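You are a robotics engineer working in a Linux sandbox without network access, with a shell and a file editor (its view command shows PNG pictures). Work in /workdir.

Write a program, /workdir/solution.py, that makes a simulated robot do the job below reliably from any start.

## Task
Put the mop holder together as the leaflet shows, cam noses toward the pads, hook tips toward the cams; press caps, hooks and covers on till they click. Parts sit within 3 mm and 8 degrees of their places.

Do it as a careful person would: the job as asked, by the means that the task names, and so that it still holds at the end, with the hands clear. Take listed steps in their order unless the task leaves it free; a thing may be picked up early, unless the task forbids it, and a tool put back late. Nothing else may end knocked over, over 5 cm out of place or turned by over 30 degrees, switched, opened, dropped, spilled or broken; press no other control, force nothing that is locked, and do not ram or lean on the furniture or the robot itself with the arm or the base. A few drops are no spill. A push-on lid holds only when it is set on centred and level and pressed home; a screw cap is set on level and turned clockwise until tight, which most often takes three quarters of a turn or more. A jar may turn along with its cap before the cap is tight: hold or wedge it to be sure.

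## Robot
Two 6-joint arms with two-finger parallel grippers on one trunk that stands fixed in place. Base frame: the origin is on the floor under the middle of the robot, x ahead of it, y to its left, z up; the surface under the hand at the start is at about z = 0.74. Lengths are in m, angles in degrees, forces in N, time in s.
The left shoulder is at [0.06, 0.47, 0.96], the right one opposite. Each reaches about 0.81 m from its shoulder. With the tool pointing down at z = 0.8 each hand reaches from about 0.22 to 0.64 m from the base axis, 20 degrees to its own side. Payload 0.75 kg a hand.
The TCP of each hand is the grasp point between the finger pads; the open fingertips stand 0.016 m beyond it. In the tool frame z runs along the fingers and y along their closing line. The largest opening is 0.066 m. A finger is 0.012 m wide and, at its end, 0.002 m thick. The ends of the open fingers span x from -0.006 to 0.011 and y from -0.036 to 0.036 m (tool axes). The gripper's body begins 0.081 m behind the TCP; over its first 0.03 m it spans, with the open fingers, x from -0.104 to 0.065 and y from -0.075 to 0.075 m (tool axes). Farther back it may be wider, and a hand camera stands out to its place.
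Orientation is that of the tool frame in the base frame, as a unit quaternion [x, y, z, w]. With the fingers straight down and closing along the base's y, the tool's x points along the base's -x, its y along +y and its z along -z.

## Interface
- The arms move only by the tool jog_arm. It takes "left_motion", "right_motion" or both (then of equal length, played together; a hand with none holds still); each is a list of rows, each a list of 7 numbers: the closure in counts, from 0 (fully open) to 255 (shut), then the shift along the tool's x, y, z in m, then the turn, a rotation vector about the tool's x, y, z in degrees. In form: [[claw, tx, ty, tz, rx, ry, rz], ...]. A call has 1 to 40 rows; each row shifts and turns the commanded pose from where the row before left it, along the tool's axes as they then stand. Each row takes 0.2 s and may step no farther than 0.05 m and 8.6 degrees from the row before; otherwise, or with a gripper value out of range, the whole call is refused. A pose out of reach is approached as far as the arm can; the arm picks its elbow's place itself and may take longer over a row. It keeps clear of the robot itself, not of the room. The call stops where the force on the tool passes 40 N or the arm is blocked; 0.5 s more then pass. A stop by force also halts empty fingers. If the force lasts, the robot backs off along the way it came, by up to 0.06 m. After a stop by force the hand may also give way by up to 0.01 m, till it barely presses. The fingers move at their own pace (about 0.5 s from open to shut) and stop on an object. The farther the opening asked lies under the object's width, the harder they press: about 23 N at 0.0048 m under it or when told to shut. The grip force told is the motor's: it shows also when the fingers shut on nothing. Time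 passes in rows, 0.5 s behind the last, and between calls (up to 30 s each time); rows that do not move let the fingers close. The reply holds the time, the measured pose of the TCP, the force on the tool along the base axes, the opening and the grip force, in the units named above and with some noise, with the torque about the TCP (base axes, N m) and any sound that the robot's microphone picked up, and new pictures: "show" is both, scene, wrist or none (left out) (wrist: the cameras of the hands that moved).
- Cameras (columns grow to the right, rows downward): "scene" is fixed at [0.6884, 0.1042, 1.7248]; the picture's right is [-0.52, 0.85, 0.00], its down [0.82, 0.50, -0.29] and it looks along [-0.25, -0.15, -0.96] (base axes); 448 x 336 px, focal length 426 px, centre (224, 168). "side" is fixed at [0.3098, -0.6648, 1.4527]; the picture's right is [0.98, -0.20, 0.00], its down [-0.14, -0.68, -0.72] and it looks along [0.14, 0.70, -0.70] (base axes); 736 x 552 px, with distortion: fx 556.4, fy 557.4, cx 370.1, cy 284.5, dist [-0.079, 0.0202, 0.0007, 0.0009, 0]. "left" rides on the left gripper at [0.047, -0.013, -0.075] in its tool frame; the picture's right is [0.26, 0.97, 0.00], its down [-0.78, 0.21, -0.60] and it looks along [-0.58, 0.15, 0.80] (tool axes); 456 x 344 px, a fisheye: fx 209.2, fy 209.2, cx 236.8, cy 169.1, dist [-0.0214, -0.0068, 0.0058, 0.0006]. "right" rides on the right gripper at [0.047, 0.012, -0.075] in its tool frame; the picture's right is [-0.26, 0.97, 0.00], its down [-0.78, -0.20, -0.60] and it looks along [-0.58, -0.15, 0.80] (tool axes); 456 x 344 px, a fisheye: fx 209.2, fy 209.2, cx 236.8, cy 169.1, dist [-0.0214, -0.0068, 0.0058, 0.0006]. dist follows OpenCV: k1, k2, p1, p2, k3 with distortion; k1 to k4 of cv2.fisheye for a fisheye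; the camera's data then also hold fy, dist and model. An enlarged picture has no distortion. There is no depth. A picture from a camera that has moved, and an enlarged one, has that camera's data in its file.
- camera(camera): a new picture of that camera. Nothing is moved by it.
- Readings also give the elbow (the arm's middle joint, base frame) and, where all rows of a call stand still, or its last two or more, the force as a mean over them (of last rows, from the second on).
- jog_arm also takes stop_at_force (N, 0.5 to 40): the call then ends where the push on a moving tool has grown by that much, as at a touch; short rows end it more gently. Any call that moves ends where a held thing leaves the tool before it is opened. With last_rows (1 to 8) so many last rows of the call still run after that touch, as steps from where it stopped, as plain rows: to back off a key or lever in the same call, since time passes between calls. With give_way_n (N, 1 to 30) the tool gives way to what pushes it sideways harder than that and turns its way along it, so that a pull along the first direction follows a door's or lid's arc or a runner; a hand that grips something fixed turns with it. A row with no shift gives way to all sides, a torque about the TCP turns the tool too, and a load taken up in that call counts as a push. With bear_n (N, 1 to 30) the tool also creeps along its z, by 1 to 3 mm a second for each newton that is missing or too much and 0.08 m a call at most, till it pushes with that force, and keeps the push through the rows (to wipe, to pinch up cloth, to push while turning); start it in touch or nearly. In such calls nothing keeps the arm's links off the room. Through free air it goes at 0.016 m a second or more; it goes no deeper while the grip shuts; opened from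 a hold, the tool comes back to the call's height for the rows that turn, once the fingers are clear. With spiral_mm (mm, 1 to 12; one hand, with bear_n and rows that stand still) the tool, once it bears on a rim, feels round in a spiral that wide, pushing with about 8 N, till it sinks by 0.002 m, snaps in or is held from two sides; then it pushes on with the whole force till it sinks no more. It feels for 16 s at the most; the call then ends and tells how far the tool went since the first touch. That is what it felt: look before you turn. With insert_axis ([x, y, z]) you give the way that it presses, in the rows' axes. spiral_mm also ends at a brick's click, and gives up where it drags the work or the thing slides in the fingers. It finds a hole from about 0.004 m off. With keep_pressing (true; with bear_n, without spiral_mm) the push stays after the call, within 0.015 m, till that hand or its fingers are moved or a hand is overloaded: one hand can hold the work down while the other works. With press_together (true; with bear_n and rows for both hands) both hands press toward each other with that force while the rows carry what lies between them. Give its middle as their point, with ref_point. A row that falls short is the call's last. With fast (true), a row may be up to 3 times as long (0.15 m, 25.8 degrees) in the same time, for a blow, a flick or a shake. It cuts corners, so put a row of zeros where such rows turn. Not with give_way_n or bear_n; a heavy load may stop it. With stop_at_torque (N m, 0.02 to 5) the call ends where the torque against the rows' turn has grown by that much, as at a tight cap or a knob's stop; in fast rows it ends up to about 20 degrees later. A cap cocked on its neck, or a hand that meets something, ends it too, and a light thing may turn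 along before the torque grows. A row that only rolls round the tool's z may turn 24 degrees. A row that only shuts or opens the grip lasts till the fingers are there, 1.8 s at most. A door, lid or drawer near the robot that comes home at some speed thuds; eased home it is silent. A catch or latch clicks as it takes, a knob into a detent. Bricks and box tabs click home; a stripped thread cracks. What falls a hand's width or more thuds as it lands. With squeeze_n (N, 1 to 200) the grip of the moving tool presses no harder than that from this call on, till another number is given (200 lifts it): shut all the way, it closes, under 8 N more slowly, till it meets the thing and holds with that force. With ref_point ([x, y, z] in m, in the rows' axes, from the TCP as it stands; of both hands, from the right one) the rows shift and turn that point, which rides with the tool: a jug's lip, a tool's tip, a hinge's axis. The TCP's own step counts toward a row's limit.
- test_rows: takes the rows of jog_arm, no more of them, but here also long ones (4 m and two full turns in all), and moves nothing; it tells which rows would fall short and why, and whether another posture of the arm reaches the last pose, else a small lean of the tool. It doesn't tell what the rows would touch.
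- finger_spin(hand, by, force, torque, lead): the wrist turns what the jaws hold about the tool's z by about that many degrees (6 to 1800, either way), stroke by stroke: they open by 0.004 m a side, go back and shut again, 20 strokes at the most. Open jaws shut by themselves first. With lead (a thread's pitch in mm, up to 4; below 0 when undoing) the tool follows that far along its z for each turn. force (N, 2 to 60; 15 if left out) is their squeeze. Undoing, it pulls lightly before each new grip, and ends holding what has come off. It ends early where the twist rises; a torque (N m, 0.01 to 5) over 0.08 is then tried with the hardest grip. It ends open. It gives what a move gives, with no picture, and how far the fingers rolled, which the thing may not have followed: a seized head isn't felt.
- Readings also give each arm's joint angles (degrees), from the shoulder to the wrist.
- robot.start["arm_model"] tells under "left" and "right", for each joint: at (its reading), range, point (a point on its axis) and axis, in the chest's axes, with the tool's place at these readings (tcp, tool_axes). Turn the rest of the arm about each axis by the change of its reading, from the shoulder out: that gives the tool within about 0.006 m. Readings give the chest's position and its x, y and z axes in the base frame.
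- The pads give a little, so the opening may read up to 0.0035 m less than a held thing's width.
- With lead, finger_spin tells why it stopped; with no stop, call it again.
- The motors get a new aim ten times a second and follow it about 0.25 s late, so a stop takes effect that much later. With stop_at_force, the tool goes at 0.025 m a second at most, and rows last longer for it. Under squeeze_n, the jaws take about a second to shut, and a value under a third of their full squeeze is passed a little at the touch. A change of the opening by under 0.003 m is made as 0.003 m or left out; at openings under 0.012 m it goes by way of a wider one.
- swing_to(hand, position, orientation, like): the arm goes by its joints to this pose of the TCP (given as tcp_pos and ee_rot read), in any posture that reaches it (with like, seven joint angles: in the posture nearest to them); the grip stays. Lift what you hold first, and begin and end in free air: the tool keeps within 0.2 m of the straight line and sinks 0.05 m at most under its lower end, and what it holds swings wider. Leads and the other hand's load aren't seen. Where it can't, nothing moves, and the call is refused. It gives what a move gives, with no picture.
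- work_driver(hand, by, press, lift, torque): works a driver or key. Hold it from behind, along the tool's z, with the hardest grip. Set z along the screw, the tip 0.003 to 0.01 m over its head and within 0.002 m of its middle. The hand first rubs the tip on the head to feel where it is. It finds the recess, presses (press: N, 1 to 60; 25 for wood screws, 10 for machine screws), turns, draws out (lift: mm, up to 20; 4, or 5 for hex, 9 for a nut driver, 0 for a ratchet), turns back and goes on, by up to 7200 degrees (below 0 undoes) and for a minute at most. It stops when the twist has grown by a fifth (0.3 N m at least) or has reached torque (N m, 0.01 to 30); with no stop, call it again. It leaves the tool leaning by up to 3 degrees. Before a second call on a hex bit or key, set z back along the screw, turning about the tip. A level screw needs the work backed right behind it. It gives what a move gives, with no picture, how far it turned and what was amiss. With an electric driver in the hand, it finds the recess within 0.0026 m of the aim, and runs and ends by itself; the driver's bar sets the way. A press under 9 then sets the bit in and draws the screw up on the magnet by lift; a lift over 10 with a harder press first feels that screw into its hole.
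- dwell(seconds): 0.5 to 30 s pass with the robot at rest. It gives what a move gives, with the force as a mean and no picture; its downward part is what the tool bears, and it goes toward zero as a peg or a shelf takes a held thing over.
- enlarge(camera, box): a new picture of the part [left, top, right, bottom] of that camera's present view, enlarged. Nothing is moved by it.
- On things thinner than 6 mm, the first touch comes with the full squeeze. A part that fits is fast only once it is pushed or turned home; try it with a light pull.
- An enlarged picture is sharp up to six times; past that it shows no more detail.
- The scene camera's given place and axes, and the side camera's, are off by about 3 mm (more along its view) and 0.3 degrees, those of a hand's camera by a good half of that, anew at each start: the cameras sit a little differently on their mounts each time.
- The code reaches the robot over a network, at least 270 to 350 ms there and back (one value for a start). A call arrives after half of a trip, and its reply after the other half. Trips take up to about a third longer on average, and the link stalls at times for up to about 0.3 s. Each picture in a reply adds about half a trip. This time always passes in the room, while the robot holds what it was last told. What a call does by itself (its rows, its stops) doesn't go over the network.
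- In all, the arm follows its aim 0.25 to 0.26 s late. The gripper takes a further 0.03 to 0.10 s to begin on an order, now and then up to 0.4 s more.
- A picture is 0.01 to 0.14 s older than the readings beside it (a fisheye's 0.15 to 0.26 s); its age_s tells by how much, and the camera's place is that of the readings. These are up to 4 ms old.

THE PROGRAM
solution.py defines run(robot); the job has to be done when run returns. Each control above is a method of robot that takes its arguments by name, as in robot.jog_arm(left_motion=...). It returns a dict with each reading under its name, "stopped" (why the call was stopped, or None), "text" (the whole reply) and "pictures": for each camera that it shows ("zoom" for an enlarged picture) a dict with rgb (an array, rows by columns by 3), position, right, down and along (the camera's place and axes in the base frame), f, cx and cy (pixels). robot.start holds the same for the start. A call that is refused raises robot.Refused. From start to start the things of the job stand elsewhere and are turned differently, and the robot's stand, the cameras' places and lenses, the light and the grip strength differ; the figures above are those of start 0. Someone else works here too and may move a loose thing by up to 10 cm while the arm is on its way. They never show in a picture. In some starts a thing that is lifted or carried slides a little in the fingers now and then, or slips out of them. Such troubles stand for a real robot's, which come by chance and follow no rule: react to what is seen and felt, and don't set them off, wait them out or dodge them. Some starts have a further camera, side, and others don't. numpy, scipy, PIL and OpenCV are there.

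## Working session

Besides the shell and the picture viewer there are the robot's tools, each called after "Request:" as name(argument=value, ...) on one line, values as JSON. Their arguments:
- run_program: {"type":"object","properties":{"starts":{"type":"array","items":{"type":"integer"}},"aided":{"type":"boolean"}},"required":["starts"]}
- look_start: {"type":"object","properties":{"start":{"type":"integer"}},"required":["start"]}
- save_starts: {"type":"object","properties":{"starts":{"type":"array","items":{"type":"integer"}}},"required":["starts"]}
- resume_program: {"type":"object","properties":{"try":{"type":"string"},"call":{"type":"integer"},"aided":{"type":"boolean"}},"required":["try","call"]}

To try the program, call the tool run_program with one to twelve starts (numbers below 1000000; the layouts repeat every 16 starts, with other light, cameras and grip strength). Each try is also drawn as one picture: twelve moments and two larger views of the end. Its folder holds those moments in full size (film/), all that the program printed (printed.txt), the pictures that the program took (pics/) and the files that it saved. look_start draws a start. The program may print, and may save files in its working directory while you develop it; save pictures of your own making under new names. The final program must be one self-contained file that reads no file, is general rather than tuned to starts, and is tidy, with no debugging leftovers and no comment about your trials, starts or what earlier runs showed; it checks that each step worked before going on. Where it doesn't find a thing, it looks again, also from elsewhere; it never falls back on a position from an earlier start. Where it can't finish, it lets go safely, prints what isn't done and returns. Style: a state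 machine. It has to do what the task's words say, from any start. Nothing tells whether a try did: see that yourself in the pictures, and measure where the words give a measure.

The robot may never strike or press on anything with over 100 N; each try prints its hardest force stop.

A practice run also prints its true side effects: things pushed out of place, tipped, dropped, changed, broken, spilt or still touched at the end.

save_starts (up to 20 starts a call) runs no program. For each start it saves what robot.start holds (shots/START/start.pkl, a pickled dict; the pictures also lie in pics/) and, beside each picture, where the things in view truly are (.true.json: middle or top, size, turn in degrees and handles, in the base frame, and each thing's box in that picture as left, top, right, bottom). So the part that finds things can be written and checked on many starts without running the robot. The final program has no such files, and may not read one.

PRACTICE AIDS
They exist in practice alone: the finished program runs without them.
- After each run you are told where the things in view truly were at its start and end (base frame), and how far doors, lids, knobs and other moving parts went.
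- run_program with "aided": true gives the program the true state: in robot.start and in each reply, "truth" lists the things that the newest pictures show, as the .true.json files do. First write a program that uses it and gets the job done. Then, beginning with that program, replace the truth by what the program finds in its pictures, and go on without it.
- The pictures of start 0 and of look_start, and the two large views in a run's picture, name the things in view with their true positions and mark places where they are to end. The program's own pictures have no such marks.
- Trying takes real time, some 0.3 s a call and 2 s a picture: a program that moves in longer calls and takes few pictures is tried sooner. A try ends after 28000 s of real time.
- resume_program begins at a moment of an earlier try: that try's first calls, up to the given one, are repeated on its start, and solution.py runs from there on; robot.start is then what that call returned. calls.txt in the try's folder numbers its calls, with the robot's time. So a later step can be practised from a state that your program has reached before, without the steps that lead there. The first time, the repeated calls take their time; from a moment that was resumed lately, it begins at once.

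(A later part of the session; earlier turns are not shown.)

```bash
cd /workdir/dev && cat s50_planning.py s60_arm.py
```

```text
# ---------------------------------------------------------------------------
# Clearances, and planning who takes a part how
# ---------------------------------------------------------------------------

MAX_GAP = 0.066


def gaps_round(span):
    """Openings of the fingers round a part, from the narrowest that will do to the one preferred."""
    return np.minimum(span + np.array([5, 9, 14]) * MM, MAX_GAP)


@functools.lru_cache(maxsize=200)
def surface_points(shape, spacing):
    """Points spread over a shape, about this far apart."""
    points = []
    for solid in shape.solids:
        bottom, top = (0 * ring + ring.mean(0) for ring in solid.rings[[0, -1]])
        for low, high in zip([bottom, *solid.rings], [*solid.rings, top]):
            for ring in np.linspace(low, high, 2 + int(np.abs(high - low).max() / spacing)):
                for a, b in zip(ring, np.roll(ring, -1, 0)):
                    count = 1 + int(np.linalg.norm(b - a) / spacing)
                    points.append(np.linspace(a, b, count, endpoint=False))
    return np.vstack(points)


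@functools.lru_cache(maxsize=None)
def hand_points(side, gap_mm):
    """Points on the fingers' ends, and on the rest of the hand."""
    gap = gap_mm * MM
    rest = np.vstack([surface_points(palm_shape(gap), 16 * MM), camera_shape(side).points])
    return surface_points(finger_shape(gap), 6 * MM), rest[rest[:, 2] > -0.15]


@functools.lru_cache(maxsize=None)
def shallow_pinches(shape):
    """Grasps from all sides across each axis of a shape, and their widths."""
    points, found = surface_points(shape, 2 * MM) - shape.centre, []
    for axes, tilt, flip in itertools.product((UPRIGHT, rot("z", 90), rot("x", 90)), range(0, 360, 10), (0, 180)):
        R = axes @ rot("y", tilt) @ rot("z", flip)
        x, y, z = (points @ R).T / MM
        for aside, depth in itertools.product((-8, 0, 8), (5, 9)):
            level = z.min(initial=np.inf, where=np.abs(x - aside) < 3) + depth
            pinched = y[np.hypot(x - aside, z - level) < 3]
            if len(pinched) and np.ptp(pinched) > np.ptp(y) - 1:
                tcp = shape.centre + R @ (np.array([aside, 0, level]) * MM - PINCH)
                found.append((pose(R, tcp), round(np.ptp(y)) * MM))
    return [np.array(column) for column in zip(*found)]


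class Terrain:
    """Heights of all that stands on the table, on a millimetre grid in the bench's frame."""

    CORNER, SIZE = np.array([-760, -480]), np.array([1520, 860])
    WIDENINGS = (1, 4, 14)
    SURROUNDINGS = Shape(block(BLACK, 130, 520, -9, 45, -495, 15), block(BLACK, 200, 520, -9, 150, -660, 15),
                         block(BLACK, 300, 520, -9, 65, 610, 15))
    PLATFORM = Shape(block(BLACK, 600, 1400, 800, 835, -110, 0))

    def __init__(self, bench, bodies):
        self.to_bench = inv(bench)
        fixed = [(BENCH, bench), (self.SURROUNDINGS, bench), (self.PLATFORM, np.eye(4))]
        outlines = [apply(self.to_bench @ T, solid.points)
                    for shape, T in fixed + bodies for solid in shape.solids]
        behind = (np.arange(self.SIZE[1]) + self.CORNER[1]) * MM - BOARD_HIGH[1]
        self.heights = {}
        for widening in self.WIDENINGS:
            grid = np.full(self.SIZE[::-1], -9 * MM, np.float32)
            for points in sorted(outlines, key=lambda p: p[:, 2].max()):
                hull = cv2.convexHull(np.rint(points[:, :2] / MM - self.CORNER).astype(np.int32))
                top = float(points[:, 2].max())
                cv2.fillConvexPoly(grid, hull, top)
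                cv2.polylines(grid, [hull], True, top, 2 * widening)
            leaflet = 1.75 * (behind + (widening - 12) * MM) - 9 * MM
            self.heights[widening] = np.maximum(grid, leaflet[:, None].astype(np.float32))

    def headroom(self, T, points, widening):
        """For each pose, the least height of the points over the terrain, its things widened so."""
        local = (self.to_bench @ T).astype(np.float32)
        at = local[..., :3, :3] @ points.T.astype(np.float32) + local[..., :3, 3:]
        x, y = (np.clip(at[..., i, :] / MM - self.CORNER[i] + 0.5, 0, self.SIZE[i] - 1).astype(int)
                for i in (0, 1))
        return (at[..., 2, :] - self.heights[widening][y, x]).min(-1)

    def hand_room(self, side, T, gap, roomy=False):
        """How far the hand could sink before it comes too close to something."""
        tips, rest = hand_points(side, int(round(gap / MM)))
        near, far = (4, 14) if roomy else (1, 4)
        return np.minimum(self.headroom(T, tips, near) - (2.0 if roomy else 0.8) * MM,
                          self.headroom(T, rest, far) - (12 if roomy else 4) * MM)

    def openings(self, side, T, span):
        """For each hand pose, how many of the ever wider openings round a part have room."""
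        return np.cumprod([self.hand_room(side, T, gap) >= 0 for gap in gaps_round(span)], 0).sum(0)

    def widest_gap(self, side, T, span):
        return gaps_round(span)[max(self.openings(side, T, span) - 1, 0)]

    def crowding(self, side, T, spans, letting_go):
        """Cost of hand poses round a part for lack of room; infinite where the hand would touch something."""
        cost = np.zeros(len(T))
        by_openings = np.array([np.inf, 0.4, 0.1, 0] if letting_go else [np.inf, 6, 2, 0])
        for span in np.unique(spans):
            same, gap = spans == span, gaps_round(span)[0 if letting_go else -1]
            cost[same] = by_openings[self.openings(side, T[same], span)]
            cost[same] += 1.5 * (self.hand_room(side, T[same], gap, roomy=True) < 0)
        return cost

    def free_spots(self, radius, near, count):
        """Middles of bare patches of the board, those nearest to a point first."""
        bare = (np.abs(self.heights[1]) < 0.5 * MM).astype(np.uint8)
        room = cv2.distanceTransform(bare, cv2.DIST_L2, 5)[::10, ::10] * MM
        rows, columns = np.nonzero(room > radius)
        local = (np.column_stack([columns, rows]) * 10 + self.CORNER) * MM
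        spots = apply(inv(self.to_bench), np.column_stack([local, np.zeros(len(local))]))
        merit = np.linalg.norm(spots[:, :2] - near[:2], axis=1) - 3 * np.minimum(room[rows, columns], 0.06)
        chosen = []
        for spot in spots[np.argsort(merit)]:
            if len(chosen) < count and all(np.linalg.norm(spot - other) > 0.045 for other in chosen):
                chosen.append(spot)
        return chosen


@dataclass
class Plan:
    """The next move of a part: this arm takes it with this grasp, to its seat or to a stopover."""
    arm: object
    grasp: np.ndarray
    width: float
    span: float
    goal: np.ndarray
    final: bool
    cost: float


class Planner:
    """Finds the cheapest chain of moves that brings a part to a seat.

    Where no one grasp of one arm will do, the part is set down on the board in between,
    which hands it to the other arm or turns it over.
    """

    MOVE_COST, SEAT_WEIGHT, MOST_MOVES, MOST_ROLL = 5.0, 2.0, 4, 0.45

    def __init__(self, arms, terrain, kind, seat):
        self.arms, self.terrain, self.kind = arms, terrain, kind
        self.seats = seat @ pose(rot("z", kind.turns))
        between = np.mean([arm.chain.shoulder for arm in arms], 0) + (0.32, 0, 0)
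        spots = terrain.free_spots(kind.shape.radius + 12 * MM, between, 4)
        self.stopovers = np.array([kind.lying(rot("z", yaw) @ rest, spot, spot[2]) for spot in spots
                                   for rest in kind.rests for yaw in range(0, 360, 20)]).reshape(-1, 4, 4)

    def hand_cost(self, arm, hands):
        """The postures' cost, and more for fingers that close aslant or hand poses like those that have failed."""
        cost = posture_cost(arm.calibration, hands) + 6 * np.abs(hands[:, 2, 1])
        for failed in arm.failures:
            near = np.linalg.norm(hands[:, :3, 3] - failed[:3, 3], axis=1) < 15 * MM
            cost += 2.0 * (near & (np.sum(hands[:, :3, :3] * failed[:3, :3], (1, 2)) > 2.85))
        return cost

    def grasp_costs(self, hands, most_roll):
        """The cost for each arm of each hand pose round a part, whatever stands near it."""
        fit = (hands[:, 2, 2] < -0.45) & (np.abs(hands[:, 2, 1]) < most_roll)
        cost = np.full((len(self.arms), len(hands)), np.inf)
        for arm, row in zip(self.arms, cost):
            row[fit] = self.hand_cost(arm, hands[fit])
        return cost

    def add_crowding(self, cost, hands, spans, letting_go=False):
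        for arm, row in zip(self.arms, cost):
            fit = np.isfinite(row)
            row[fit] += self.terrain.crowding(arm.side, hands[fit], spans[fit], letting_go)
        return cost

    def pickup_cost(self, start):
        hands = start @ self.kind.grasps
        return self.add_crowding(self.grasp_costs(hands, self.MOST_ROLL), hands, self.kind.spans).min()

    def from_table(self, start, fewest_moves=1):
        """The first move for a part that lies at start."""
        kind = self.kind
        places = np.vstack([start[None], self.seats, self.stopovers])
        is_seat = np.r_[False, [True] * len(self.seats), [False] * len(self.stopovers)].astype(bool)
        cost = np.array([self.grasp_costs(place @ kind.grasps, 0.12 if number else self.MOST_ROLL)
                         for number, place in enumerate(places)])
        weight = np.where(is_seat, self.SEAT_WEIGHT, 1.0)[:, None, None]
        unchecked = set(range(len(places)))
        while True:
            total, route, (a, g) = self._cheapest(cost * weight, is_seat, fewest_moves)
            if not np.isfinite(total):
                return None
            if not unchecked & set(route):
                return Plan(self.arms[a], kind.grasps[g], kind.widths[g], kind.spans[g], places[route[1]],
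                            is_seat[route[1]], total)
            for number in unchecked & set(route):
                unchecked.remove(number)
                self.add_crowding(cost[number], places[number] @ kind.grasps, kind.spans, is_seat[number])

    def _cheapest(self, cost, is_seat, fewest_moves):
        """Total cost, places passed and first (arm, grasp) of the best chain from place 0 to a seat."""
        flat = cost.reshape(len(cost), -1)
        own = np.tile(self.kind.costs, len(self.arms)) + self.MOVE_COST
        holding, origin = flat[0] + own, np.zeros(flat.shape[1], int)
        best, history = (np.inf, [0], (0, 0)), []
        for _ in range(self.MOST_MOVES):
            if holding.min() >= best[0]:
                break
            arriving = flat + holding
            history.append((origin, arriving.argmin(1)))
            arrived = arriving.min(1)
            end = np.where(is_seat, arrived, np.inf).argmin()
            if is_seat[end] and arrived[end] < best[0] and len(history) >= fewest_moves:
                route = [end]
                for came_from, held_by in reversed(history):
                    hold = held_by[route[0]]
                    route.insert(0, came_from[hold])
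                best = arrived[end], route, np.unravel_index(hold, cost.shape[1:])
            leaving = flat + np.where(is_seat, np.inf, arrived)[:, None]
            holding, origin = leaving.min(0) + own, leaving.argmin(0)
        return best

    def from_hand(self, plan, to_seat):
        """Where a part that is held by a plan's grasp can go: to its seat if it may, else to a stopover."""
        places = np.vstack([self.seats, self.stopovers])
        is_seat = np.arange(len(places)) < len(self.seats)
        hands = shifted(places @ plan.grasp, MM * UP)
        cost = self.hand_cost(plan.arm, hands) + np.where(is_seat, 0 if to_seat else np.inf, 20 - 5 * places[:, 2, 2])
        fit = np.isfinite(cost)
        cost[fit] += self.terrain.crowding(plan.arm.side, hands[fit], np.full(fit.sum(), plan.span), True)
        best = cost.argmin()
        return replace(plan, goal=places[best], final=is_seat[best]) if np.isfinite(cost[best]) else None

    def makeshift(self, start):
        """A move to a stopover by any pinch at all, for a part that can't be taken properly where it lies."""
        grasps, widths = shallow_pinches(self.kind.shape)
        cost = self.add_crowding(self.grasp_costs(start @ grasps, self.MOST_ROLL), start @ grasps, widths)
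        cost += np.linalg.norm((grasps @ pose(p=PINCH))[:, :3, 3] - self.kind.shape.centre, axis=1) / (4 * MM)
        cheapest = zip(*np.unravel_index(np.argsort(cost, None)[:min(np.isfinite(cost).sum(), 12)], cost.shape))
        holds = (Plan(self.arms[a], grasps[g], widths[g], widths[g], start, False, cost[a, g]) for a, g in cheapest)
        return next(filter(None, (self.from_hand(hold, to_seat=False) for hold in holds)), None)


def plan_press(arms, terrain, point):
    """The arm and hand pose with which to press the shut fingers down on a point, or None."""
    options = []
    for arm in arms:
        leans = Rotation.from_rotvec(np.arange(0, 36, 3)[:, None] * DEG * arm.chain.lean_axis(point)).as_matrix()
        R = (leans[:, None] @ rot("z", range(0, 360, 10)) @ rot("y", 180)).reshape(-1, 3, 3)
        hands = pose(R, point - R @ TIPS)
        cost = posture_cost(arm.calibration, hands) + 6 * np.abs(R[:, 2, 0]) + 2 * np.abs(R[:, 2, 1])
        raised = shifted(hands, 5 * MM * UP)
        cost += np.where(terrain.hand_room(arm.side, raised, 0) < 0, np.inf,
                         1.5 * (terrain.hand_room(arm.side, raised, 0, roomy=True) < 0))
        options.append((cost.min(), arm, hands[cost.argmin()]))
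    cost, arm, hand = min(options, key=lambda option: option[0])
    return (arm, hand) if np.isfinite(cost) else None


# ---------------------------------------------------------------------------
# Moving an arm. Its joints are springs with friction: each trails its aim by a
# dead band, which is taken up beforehand, and the readings close the loop.
# ---------------------------------------------------------------------------

STIFFNESS = np.array([43, 265, 227, 78, 150, 10.4]) * DEG  # N m for each degree of trailing
RESTING_PLAY = np.array([0, 0.6, 0, 0, 0, 0])               # where the aim equals the reading
ROW_SHIFT, ROW_TURN, MOST_ROWS = 30 * MM, 8.0 * DEG, 40


def descent(height, steps):
    """Stages (height, lean) of a fine descent. The hand rights itself as it sinks, so no joint sticks."""
    return np.outer(np.arange(steps, -1, -1), (height / steps, 0.62))


class Interrupted(Exception):
    """A move was stopped: the arm met something, or the part left the fingers."""


class Arm:
    def __init__(self, robot, side):
        self.robot, self.side = robot, side
        start = robot.start
        self.chain = Chain(side, np.add(start["chest position"], start["arm_model"][side]["point"][1]).round(3))
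        self.calibration = Calibration(self.chain)
        self._read(start)
        self.aim = self.joints.copy()
        self.play = np.zeros(6)   # how far each aim leads within its dead band, from -1 to 1
        self.claw = 0
        self.clicks = 0
        self.failures = []        # hand poses at which a grasp or an insertion went wrong
        self.lens = View(start["pictures"][side])
        self.mount = inv(self.chain.tool(self.joints)) @ self.lens.T
        self.white = np.ones(3)

    def _read(self, reply):
        def reading(name):
            return np.array(reply[f"{self.side}_{name}"], float)

        self.gap, self.force = float(reading("finger_gap")), reading("contact_force")
        joints = np.delete(reading("joint angles"), 2)
        tcp = self.chain.tool(joints)[:3, 3]
        J = (self.chain.tool(joints + np.eye(6) * 1e-3)[:, :3, 3] - tcp).T / 1e-3
        self.joints = joints + J.T @ np.linalg.solve(J @ J.T + np.eye(3) * 1e-5, reading("tcp_pos") - tcp)

    @property
    def hand(self):
        return self.calibration.hand(self.joints)

    def bodies(self):
        return [(finger_shape(self.gap), self.hand), (palm_shape(self.gap), self.hand)]

    def jacobian(self, point):
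        """Shift of a point that rides with the hand, and the hand's turn, for a degree of each joint."""
        moved = self.calibration.hand(self.joints + np.eye(6) * 1e-3) @ inv(self.hand)
        return to_twist(pose(p=-point) @ moved @ pose(p=point)).T / 1e-3

    def dead_band(self):
        wrist = self.chain.frames(self.joints)[1]
        reach = np.linalg.norm(wrist[:2, 3] - self.chain.shoulder[:2])
        return np.array([0.17, 1.6 * reach, 0.48, 0.11, 0.19, 0.17])

    def send(self, aims, shift=ROW_SHIFT):
        """Leads the motors' aim through these joint angles."""
        path, before = [self.aim], self.joints
        for aim in aims:
            step = to_twist(inv(self.chain.tool(path[-1])) @ self.chain.tool(aim))
            count = 1 + int(max(np.linalg.norm(step[:3]) / shift, np.linalg.norm(step[3:]) / ROW_TURN))
            path.extend(np.linspace(path[-1], aim, count + 1)[1:])
        tools = self.chain.tool(np.array(path))
        steps = to_twist(inv(tools[:-1]) @ tools[1:]) / np.repeat([1, DEG], 3)
        rows = [[self.claw, *step] for step in steps.tolist()]
        self.aim = path[-1]
        for first in range(0, len(rows), MOST_ROWS):
            reply = self.robot.jog_arm(**{f"{self.side}_motion": rows[first:first + MOST_ROWS]})
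            self._read(reply)
            self.clicks += any(sound in str(reply.get("heard")) for sound in ("snap", "click"))
            if reply["stopped"]:
                self.aim, self.play = self.joints.copy(), RESTING_PLAY
                raise Interrupted(reply["stopped"])
        band, changes, moved = self.dead_band(), np.diff(path, axis=0), self.joints - before
        for change in changes:
            self.play = np.clip(self.play + change / band, -1, 1)
        one_way = np.abs(changes.sum(0)) >= 0.99 * np.abs(changes).sum(0)
        self.play = np.where(one_way & (np.abs(moved) > 0.14), np.sign(moved), self.play)

    def lead(self, offsets):
        """Aims that take the joints through these offsets from where they are."""
        aims, play, last = [], self.play, np.zeros(6)
        for offset in offsets:
            moving = np.abs(offset - last) > 0.05
            play, last = np.where(moving, np.sign(offset - last), play), np.where(moving, offset, last)
            aims.append(self.aim + last + 0.85 * self.dead_band() * (play - self.play))
        return aims

    def joints_for(self, hands, like):
        joints = like + (self.calibration.joints(hands) - like + 180) % 360 - 180
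        return np.clip(joints, JOINT_LOW - 2, JOINT_HIGH + 2)

    def follow(self, path, shift=ROW_SHIFT):
        """Goes through these joint angles in free air."""
        self.aim = self.joints + self.play * self.dead_band()
        self.send(self.lead(path - self.joints), shift)

    def line_to(self, target, shift=15 * MM):
        """Goes straight to a hand pose nearby."""
        start = self.hand
        twist = to_twist(inv(start) @ target)
        shares = np.linspace(0, 1, 2 + int(np.linalg.norm(twist[:3]) / shift))[1:]
        hands = np.array([start @ from_twist(share * twist) for share in shares])
        self.follow(self.joints_for(hands, self.joints))

    def rise(self, height):
        """Goes straight up, and makes good any drift on the way."""
        start = self.hand
        for share in (0.25, 1):
            self.line_to(shifted(start, share * height * UP), 8 * MM)

    def stage_poses(self, target, point, stages):
        """Hand poses above a target, leaning about a point of the hand, for (height, lean) stages."""
        at = apply(target, point)
        leans = Rotation.from_rotvec(stages[:, 1:] * DEG * self.chain.lean_axis(at)).as_matrix()
        return pose(leans, at + stages[:, :1] * UP - leans @ at) @ target

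    def poise(self, target, point, stages):
        """Goes to the first stage of a descent, with a run-up that takes up the joints' play."""
        run_up, first = self.stage_poses(target, point, stages[0] + np.array([(8 * MM, 2.0), (0, 0)]))
        self.line_to(run_up)
        for _ in range(3):
            self.line_to(first)
            if np.linalg.norm(apply(self.hand, point) - apply(first, point)) < 4 * MM:
                break

    def ease(self, target, point, stages):
        """Goes down through the stages, unless it is held up. All joints but the waist steer the point."""
        hands = self.stage_poses(target, point, stages)
        weights = np.repeat([1 / MM, 0.1 / DEG], 3)
        for wanted, step in zip(hands, np.diff(self.joints_for(hands, self.joints), axis=0)):
            at = apply(self.hand, point)
            if at[2] > apply(wanted, point)[2] + 7 * MM:
                break
            error = np.r_[np.clip(apply(wanted, point) - at, -5 * MM, 5 * MM), 0, 0, 0]
            trace('ease', error=error)
            J = weights[:, None] * self.jacobian(at)[:, 1:]
            self.send([self.aim + step + 0.65 * np.r_[0, np.linalg.pinv(J) @ (weights * error)]])

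    def travel(self, target, terrain, load, clearance=22 * MM):
        """Goes to a hand pose over all that stands between. load holds points of what the hand carries."""
        start = self.hand
        shares = np.linspace(0, 1, 25)[:, None]
        between = self.joints + shares * (self.joints_for(target, np.zeros(6)) - self.joints)
        hands = self.calibration.hand(between)
        hands[:, :3, 3] = start[:3, 3] + shares * (target[:3, 3] - start[:3, 3])
        points = np.vstack([*hand_points(self.side, int(self.gap / MM)), *load])
        room = terrain.headroom(hands, points, terrain.WIDENINGS[-1])
        needed = hands[:, 2, 3] + np.maximum(clearance - room, 0)
        hands[:, 2, 3] = np.minimum(np.maximum.accumulate(needed), np.maximum.accumulate(needed[::-1])[::-1])
        for _ in range(3):
            padded = np.pad(hands[:, 2, 3], 1, "edge")
            hands[:, 2, 3] = np.maximum(padded[1:-1], (padded[:-2] + padded[2:]) / 2)
        if hands[0, 2, 3] > start[2, 3] + 3 * MM:
            self.line_to(hands[0])
        steps = to_twist(inv(hands[:-1]) @ hands[1:]) / np.repeat([ROW_SHIFT, ROW_TURN], 3)
        stride = int(np.clip(0.9 / np.linalg.norm(steps, axis=1).mean(), 1, 4))
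        self.follow(self.joints_for(hands, between)[stride::stride])
        self.line_to(target)
        self.calibration.loosen(tool=spread(0.6, 0.2))

    def push_down(self, point, way, most_force):
        """Sinks a point of the hand by so much, then presses it ever harder till something clicks.

        It leaves off where the hand is held up early or slides on too far. Returns the way that is left.
        """
        joints, aim, play, hand, clicks = self.joints, self.aim, self.play, self.hand, self.clicks
        yielding = self.jacobian(apply(hand, point))[:3].T @ -UP / DEG / STIFFNESS

        def bear(target, force):
            offset = self.joints_for(target, joints) - joints + force * yielding
            leaning = np.clip(play + offset / 0.1, -1, 1)
            self.send([aim + offset + 0.85 * self.dead_band() * (leaning - play)], 6 * MM)
            self.play = leaning

        def sunk():
            return (apply(hand, point) - apply(self.hand, point))[2]

        stages = [(depth, 0) for depth in np.linspace(0, way, 2 + int(abs(way) / (8 * MM)))[1:-1]]
        with contextlib.suppress(Interrupted):
            for depth, force in stages + [(way, force) for force in range(4, most_force + 1, 5)]:
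                bear(shifted(hand, -depth * UP), force)
                trace('push', newtons=force, height=way - sunk(), force=self.force)
                if self.clicks > clicks or not depth - 5 * MM < sunk() < way + 3.5 * MM:
                    break
            bear(self.hand, 0)
        return way - sunk()

    def set_gap(self, gap):
        self.claw = int(round(255 * np.clip(1 - gap / MAX_GAP, 0, 1)))
        self.send([self.aim])

    def look(self, point=None, half=100):
        """A picture from the hand's camera: all of it, or so many pixels round a point, enlarged."""
        camera = self.hand @ self.mount
        if point is None:
            picture = self.robot.camera(camera=self.side)["pictures"][self.side]
        else:
            box = self.lens.box(self.lens.pixels(apply(inv(camera), point)), half)
            picture = self.robot.enlarge(camera=self.side, box=box)["pictures"]["zoom"]
        view = View(picture, self.white)
        view.T = camera
        return view
```

```bash
cd /workdir/dev && cat s70_seeing.py
```

```text
# ---------------------------------------------------------------------------
# Finding the rail and the parts in pictures
# ---------------------------------------------------------------------------

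def spot_rail(view):
    """A rough pose of the rail: the grey bar with wood all round it."""
    cell = 4 * MM
    x, y = np.meshgrid(np.arange(0.05, 1.0, cell), np.arange(-0.7, 0.7, cell))
    ground = np.dstack([x, y, np.full_like(x, BOARD_LEVEL + 8 * MM)])
    pixels = view.project(ground)
    rgb = sample(view.smooth, pixels)
    warmth = tint(rgb) @ (0, 1, -1)
    lit = view.shows(pixels) & (rgb.mean(-1) > 0.4 * np.percentile(rgb.mean(-1), 85))
    greyness = (np.clip((0.1 - warmth) / 0.06, -1, 1) * lit).astype(np.float32)
    offsets = np.dstack(np.meshgrid(*[np.arange(-60, 61) * cell] * 2))
    found = []
    for yaw in range(-180, 0, 3):
        outside = (np.abs(offsets @ rot("z", yaw)[:2, :2]) - RAIL.points[:, :2].max(0)).max(-1)
        bar, ring = outside < -2 * MM, (outside > 6 * MM) & (outside < 36 * MM)
        score = cv2.filter2D(greyness, -1, bar / bar.sum() - ring / ring.sum(), borderType=cv2.BORDER_CONSTANT)
        found.append((score.max(), pose(rot("z", yaw), ground.reshape(-1, 3)[score.argmax()] - 8 * MM * UP)))
    score, T = max(found, key=lambda pair: pair[0])
    return T if score > 0.7 else None


def measure_rail(view, rough, covariance, hand=(), fitted=()):
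    """The rail's pose, either way round, or None where its edges aren't there. fitted: parts in its frame."""
    fits = [fit_shape(view, RAIL, T, covariance, hand, [(BENCH, T), *((shape, T @ at) for shape, at in fitted)], 6000)
            for T in (rough, rough @ pose(rot("z", 180)))]
    fit = max(fits, key=lambda fit: fit.count)
    return fit.T if fit.support > 0.6 and fit.count > 100 else None


def locate_rail(robot, camera, covariance):
    """The rail's level pose by a camera at rest: spotted in its whole view, measured in an enlarged one."""
    view = View(robot.camera(camera=camera)["pictures"][camera])
    rough = spot_rail(view)
    if rough is None:
        return None
    box = view.box(view.project(rough[:3, 3]), np.ptp(view.project(apply(rough, RAIL.points)), axis=0) / 2 + 12)
    T = measure_rail(View(robot.enlarge(camera=camera, box=box)["pictures"]["zoom"]), rough, covariance)
    return None if T is None else pose(rot("z", np.arctan2(T[1, 0], T[0, 0]) / DEG), T[:3, 3])


def fix_hand(arm, view, rail, resting, held=()):
    """Corrects the arm's calibration, and the view's pose, by where the view shows the rail."""
    A = adjoint(inv(rail) @ arm.hand)
    doubt = A @ (arm.calibration.doubt(arm.joints) + spread(0.8, 0.3)) @ A.T
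    trials = 5000 if np.trace(doubt[3:, 3:]) > DEG ** 2 else 900
    fit = fit_shape(view, RAIL, rail, doubt, [*arm.bodies(), *held], resting, trials)
    if fit.support < 0.6 or fit.count < 40:
        return False
    information = fit.information + 0.05 * np.linalg.inv(doubt)
    apparent = fit.T @ from_twist(np.linalg.solve(information, fit.pull))
    covariance = np.linalg.inv(A.T @ information @ A) * (1 + fit.count / 60) + spread(0.1, 0.05)
    arm.calibration.learn(arm.joints, rail @ inv(apparent) @ arm.hand, covariance)
    view.T = arm.hand @ arm.mount
    return True


def fix_mount(arm, view):
    """Corrects where the camera sits on the hand by where the view shows the fingers."""
    hand = arm.hand
    backdrop = (Shape(block(WOOD, 4000, 4000, -10, 0)), pose(p=BOARD_LEVEL * UP))
    fit = fit_shape(view, finger_shape(arm.gap), hand, spread(1.5, 0.1), [backdrop, arm.bodies()[1]])
    if fit.support > 0.6:
        arm.mount = inv(fit.T) @ view.T
        arm.calibration.values[18:] += to_twist(inv(hand) @ fit.T)


def balance_white(arm, view, rail):
    """Sets the gains of the hand's camera so that the rail looks grey."""
    pixels = np.dstack(np.meshgrid(*[np.arange(4, size - 4, 4) for size in view.size]))
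    owner = cast([(RAIL, rail), *arm.bodies()], view.T[:3, 3], view.rays(pixels.reshape(-1, 2)))[2]
    gains = GREY / np.median(sample(view.smooth, pixels).reshape(-1, 3)[owner == 0], 0)
    arm.white = arm.white * gains / gains.mean()


def grown(mask, pixels):
    disc = cv2.getStructuringElement(cv2.MORPH_ELLIPSE, (2 * int(pixels) + 1,) * 2)
    return cv2.dilate(mask.astype(np.uint8), disc) > 0


def colour_masks(view):
    _, red, blue = np.moveaxis(tint(view.smooth), -1, 0)
    level = view.smooth.mean(-1)
    yellowish = blue < -0.06 - 0.2 * red
    masks = {CAM: (red > 0.155) & yellowish,
             COVER: (red > 0.1) & (red + blue > 0.075) & ~yellowish,
             CAP: (red < -0.05) & (red + blue < -0.15),
             HOOK: (blue > 0.03) & (blue - red > 0.08)}
    masks[PAD] = (level < 0.52 * np.percentile(level, 75)) & (red - blue < 0.115) & ~np.any(list(masks.values()), 0)
    return masks


@dataclass(eq=False)
class Sighting:
    kind: Kind
    T: np.ndarray
    overlap: float   # of its outline with its colour
    support: float   # of its edges
    shown: float     # share of it that isn't hidden
    information: np.ndarray   # of a twist in its own frame

    @property
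    def merit(self):
        return self.overlap + 0.5 * self.support + 0.25 * self.shown

    @property
    def sound(self):
        return self.overlap > 0.66 and self.support > 0.45 and self.shown > 0.35

    @property
    def centre(self):
        return apply(self.T, self.kind.shape.centre)

    def weighed_against(self, expected, covariance):
        """The likeliest pose, given an expected one, and the chi square of their difference."""
        twist = to_twist(inv(expected) @ self.T)
        doubt = covariance + about(self.kind, self.T, spread(0.4, 0.7))
        surprise = np.linalg.solve(np.eye(6) + self.information @ doubt, self.information @ twist)
        return expected @ from_twist(covariance @ surprise), twist @ surprise

    def is_near(self, other):
        return self.kind is other.kind and np.linalg.norm(self.centre - other.centre) < 20 * MM

    def is_shade_of(self, other):
        """Whether this is only another part's dark side, taken for a pad."""
        return self.kind is PAD and other.kind is not PAD and np.linalg.norm(self.centre - other.centre) < 12 * MM


LEANS = Rotation.from_rotvec([(a * DEG, b * DEG, 0) for a, b in itertools.product(range(-40, 41, 5), repeat=2)
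                              if np.hypot(a, b) <= 40]).as_matrix()


class Scene:
    """One picture, with what is known to be in it: the rail, the bench and the hand."""

    def __init__(self, view, rail, bench, hand, located):
        self.view, self.bench, self.level = view, bench, bench[2, 3]
        self.located = located   # whether the camera's pose was measured in this very picture
        self.fixed = [(RAIL, rail), (BENCH, bench), (FLOOR, np.eye(4)), *hand]
        self.masks = colour_masks(view)
        coarse = np.dstack(np.meshgrid(*[np.linspace(1, size - 2, size // 3) for size in view.size]))
        _, colour, owner = cast(self.fixed, view.T[:3, 3], view.rays(coarse.reshape(-1, 2)))
        dark = (np.isin(owner, (-1, 2)) | (colour.max(1) < 60)).astype(np.uint8).reshape(coarse.shape[:2])
        self.dark_anyway = grown(cv2.resize(dark, tuple(view.size), interpolation=cv2.INTER_NEAREST), 6)

    def evidence(self, kind):
        """For each pixel: 1 for the kind's colour, 0 where something may hide it, else -1."""
        own = self.masks[kind] & ~self.dark_anyway if kind is PAD else self.masks[kind]
        return np.where(own, 1, np.where(np.any(list(self.masks.values()), 0), 0, -1)).astype(np.float32)

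    def silhouette(self, shape, T, corner, size, scale=1.0):
        canvas = np.zeros(tuple(size[::-1]), np.float32)
        for solid in shape.solids:
            pixels = (self.view.project(apply(T, solid.points)) - corner) * scale
            cv2.fillConvexPoly(canvas, cv2.convexHull(np.rint(pixels * 8).astype(np.int32)), 1.0, shift=3)
        return canvas

    def examine(self, kind, guess, covariance, others=(), evidence=None, trials=900):
        """Fits a part from a guess and rates the outcome."""
        view = self.view
        evidence = self.evidence(kind) if evidence is None else evidence
        fit = fit_shape(view, kind.shape, guess, covariance, [*self.fixed, *others], trials=trials)
        outline = view.project(apply(fit.T, kind.shape.points))
        step = max(1.0, np.sqrt(np.prod(np.ptp(outline, axis=0))) / 30)
        rim = 5 * MM * view.scale_at(fit.T[:3, 3])
        grid = np.dstack(np.meshgrid(*map(np.arange, outline.min(0) - rim, outline.max(0) + rim, (step, step))))
        rays, eye, part = view.rays(grid.reshape(-1, 2)), view.T[:3, 3], (kind.shape, fit.T)
        whole, visible = (cast(bodies, eye, rays)[2].reshape(grid.shape[:2]) == 0
                          for bodies in ([part], [part, *self.fixed]))
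        seen = sample(evidence, grid) * view.shows(grid, 0)
        right, wrong = np.sum(seen[visible] > 0.3), np.sum(seen[visible] < -0.3)
        stray = np.sum(seen[grown(whole, rim / step) & ~whole] > 0.3)
        redundancy = 1 + fit.count * (0.08 * MM * view.scale_at(fit.T[:3, 3])) ** 2
        return Sighting(kind, fit.T, right / max(right + wrong + stray, 1), fit.support,
                        (right + wrong) / max(whole.sum(), 1), fit.information / redundancy)

    def ground_levels(self, points):
        eye = points.mean(0) + 5 * UP
        rays = unit(points - eye)
        levels = eye[2] + cast(self.fixed[:2], eye, rays)[0] * rays[:, 2]
        return np.clip(levels, self.level - 9 * MM, self.level + 18 * MM)

    def unrest(self, sighting):
        """A handicap for a pose in which a part would float, sink in or topple."""
        points = apply(sighting.T, surface_points(sighting.kind.shape, 3 * MM))
        heights = points[:, 2] - self.ground_levels(points)
        feet = (points - sighting.centre)[heights < heights.min() + 2.5 * MM, :2] / MM
        overhang = -cv2.pointPolygonTest(cv2.convexHull(feet.astype(np.float32)), (0, 0), True)
        return min(0.025 * (max(abs(heights.min()) / MM - 2.5, 0) + max(overhang, 0)), 0.25)

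    def settled(self, kind, turns, spot):
        """How a part over a spot comes to rest from each of these orientations: as low as the ground lets it."""
        reach = int(kind.shape.radius / MM) + 2
        offsets = np.dstack([*np.meshgrid(*[np.arange(-reach, reach + 1) * MM] * 2), np.zeros((2 * reach + 1,) * 2)])
        ground = self.ground_levels(spot + offsets.reshape(-1, 3)).reshape(offsets.shape[:2])
        ground = cv2.dilate(ground, np.ones((7, 7)))
        points = surface_points(kind.shape, 5 * MM) - kind.shape.centre
        for R in turns:
            x, y, z = np.moveaxis(LEANS @ R @ points.T, 1, 0)
            heights = (ground[(y / MM + reach + 0.5).astype(int), (x / MM + reach + 0.5).astype(int)] - z).max(1)
            yield LEANS[heights.argmin()] @ R, heights.min()

    def lying_guesses(self, kind, middle, evidence):
        """Ways to lie on the ground that explain the kind's colour round a pixel: (handicap, leans, pose)."""
        view = self.view
        cell, spot = 0.7 * MM, view.on_level(middle, self.level + 8 * MM)
        levels = self.ground_levels(np.vstack([spot, spot + (kind.shape.radius + 3 * MM) * unit(circle(1, 0))]))
        scale = 1 / (cell * view.scale_at(view.on_level(middle, levels[0])))
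        size = np.full(2, int(3.2 * kind.shape.radius / cell))
        searched = middle + (np.dstack(np.meshgrid(*[np.arange(2 * size[0])] * 2)) - size) / scale
        patch = np.maximum(sample(evidence, searched) * view.shows(searched, 0) - 0.1, -0.7)
        guesses = []
        for rest, leans in itertools.product(kind.rests, {False, np.ptp(levels) > 2 * MM}):
            turns = rot("z", range(0, 360 // (len(kind.turns) if abs(rest[2, 2]) > 0.9 else 1), 15)) @ rest
            own = apply(kind.lying(rest, spot, 0), kind.shape.centre)[2]
            ways = [(R, levels[0] + own) for R in turns]
            if leans:
                ways = self.settled(kind, turns, view.on_level(middle, levels.mean() + own))
            found, handicap = [], 0.05 * (rest is not kind.rests[0]) + 0.02 * leans
            for R, height in ways:
                T = pose(R, view.on_level(middle, height) - R @ kind.shape.centre)
                template = self.silhouette(kind.shape, T, middle - size / scale / 2, size, scale)
                _, score, _, at = cv2.minMaxLoc(cv2.matchTemplate(patch, template, cv2.TM_CCORR))
                centre = view.on_level(middle + (at - size / 2) / scale, height)
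                found.append((score * (1 - handicap), handicap, leans, pose(R, centre - R @ kind.shape.centre)))
            found.sort(key=lambda guess: -guess[0])
            turned_round = [guess for guess in found if np.trace(guess[3][:3, :3].T @ found[0][3][:3, :3]) < 0]
            guesses += found[:1] + turned_round[:1]
        best = max(guess[0] for guess in guesses)
        return [guess[1:] for guess in guesses if guess[0] > max(0, 0.7 * best)]

    def explain(self, kind, blob, evidence, expected, others):
        """The best account of a blob: a part where one is expected, or lying flat, or leaning."""
        view, tried = self.view, []
        for T, covariance in expected:
            outline = self.silhouette(kind.shape, T, 0, view.size)
            if outline[blob].sum() > 0.2 * max(min(outline.sum(), blob.sum()), 1):
                tried.append((self.examine(kind, T, covariance, others, evidence), -0.03))
        middle = np.argwhere(blob).mean(0)[::-1]
        for handicap, leans, T in self.lying_guesses(kind, middle, evidence):
            along_view = np.r_[view.rays(middle), 0, 0, 0] * (5 if leans else 2) * MM
            doubt = spread((2, 2, 0.5), (6, 6, 7) if leans else (0.6, 0.6, 7)) + np.outer(along_view, along_view)
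            sighting = self.examine(kind, T, about(kind, T, doubt), others, evidence, 400)
            tried.append((sighting, handicap + self.unrest(sighting)))
        if not tried:
            return None
        best = max(tried, key=lambda pair: pair[0].merit - pair[1])[0]
        if best.overlap > 0.5 and min(best.overlap, best.support) < 0.85:
            leaning = self.examine(kind, best.T, about(kind, best.T, spread(3, 15)), others, evidence, 3000)
            best = leaning if leaning.merit > best.merit + 0.08 else best
        if kind is PAD and self.shows_ribs_at_foot(best.T):
            reversed_pose = best.T @ pose(UPSIDE_DOWN, 2 * PAD.shape.centre)
            return self.examine(kind, reversed_pose, about(kind, reversed_pose, spread(1, 3)), others, evidence)
        return best

    def shows_ribs_at_foot(self, T):
        """Whether a pad that was fitted at this pose is the other way up: its ribs belong near its top."""
        eye = unit(apply(inv(T), self.view.T[:3, 3]) - PAD.shape.centre)
        y, z = np.meshgrid(np.arange(-40, 40) / 16 * RIB_PITCH, np.add.outer((18.5, 2.3), np.arange(20) * 0.4))
        pixels = self.view.project(apply(T, np.dstack([np.full_like(y, 6 * np.sign(eye[0])), y, z]) * MM))
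        if abs(eye[0]) < 0.3 or sample(self.masks[PAD].astype(np.float32), pixels).mean() < 0.99:
            return False
        strips = sample(self.view.smooth, pixels).reshape(2, 5, 4, -1, 3).mean((2, 4))
        waves = np.exp(2j * np.pi * np.outer(y[0], (1, 2, 3)) / RIB_PITCH) * np.hanning(len(y[0]))[:, None]
        near_top, near_foot = np.abs((strips - strips.mean(-1, keepdims=True)) @ waves).sum((1, 2))
        return near_foot > 1.3 * near_top

    def faces(self, T):
        return angle_between(T[:3, 3] - self.view.T[:3, 3], self.view.rays(self.view.size / 2)) < 45

    def lacks(self, kind, T):
        """Whether the picture shows clearly that there is no part at this pose."""
        if not self.faces(T):
            return False
        inside = self.evidence(kind)[self.silhouette(kind.shape, T, 0, self.view.size) > 0]
        enough = (12 * MM * self.view.scale_at(T[:3, 3])) ** 2
        return np.sum(inside < 0) > max(enough, 3 * np.sum(inside >= 0))

    def find(self, kind, expected=(), others=()):
        """Sightings of a kind's parts, but for the others. expected: (pose, covariance) pairs worth a try."""
        view, evidence, sightings = self.view, self.evidence(kind), []
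        for shape, T in others:
            if shape is kind.shape and self.faces(T):
                known = grown(self.silhouette(shape, T, 0, view.size), 3 * MM * view.scale_at(T[:3, 3]))
                evidence[known & (evidence > 0)] = 0
        unexplained = cv2.morphologyEx((evidence > 0).astype(np.uint8), cv2.MORPH_OPEN, np.ones((3, 3)))
        for _ in range(16):
            count, labels, stats, middles = cv2.connectedComponentsWithStats(unexplained)
            spots = view.on_level(middles, self.level + 8 * MM)
            areas = stats[:, cv2.CC_STAT_AREA] / np.array([view.scale_at(spot) for spot in spots]) ** 2
            wanted = on_bench(self.bench, spots) & (areas > (11 * MM) ** 2) & (np.arange(count) > 0)
            if not wanted.any():
                break
            blob = labels == np.argmax(areas * wanted)
            best = self.explain(kind, blob, evidence, expected, others)
            if best and best.sound and on_bench(self.bench, best.centre):
                sightings.append(best)
                covered = grown(self.silhouette(kind.shape, best.T, 0, view.size), 2)
                evidence[covered & (evidence > 0)] = 0
                blob = covered if (covered & blob).any() else blob
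            unexplained[blob] = 0
        return sightings


def about(kind, T, covariance):
    """A covariance about a part's centre along the base's axes, as one of its own twist."""
    A = adjoint(pose(T[:3, :3].T, kind.shape.centre))
    return A @ covariance @ A.T


def on_bench(bench, points):
    """Whether points are over the board or the strip of table round it."""
    local = apply(inv(bench), points)[..., :2]
    return np.all((local > BOARD_LOW - 42 * MM) & (local < BOARD_HIGH + (40 * MM, 15 * MM)), -1)
```

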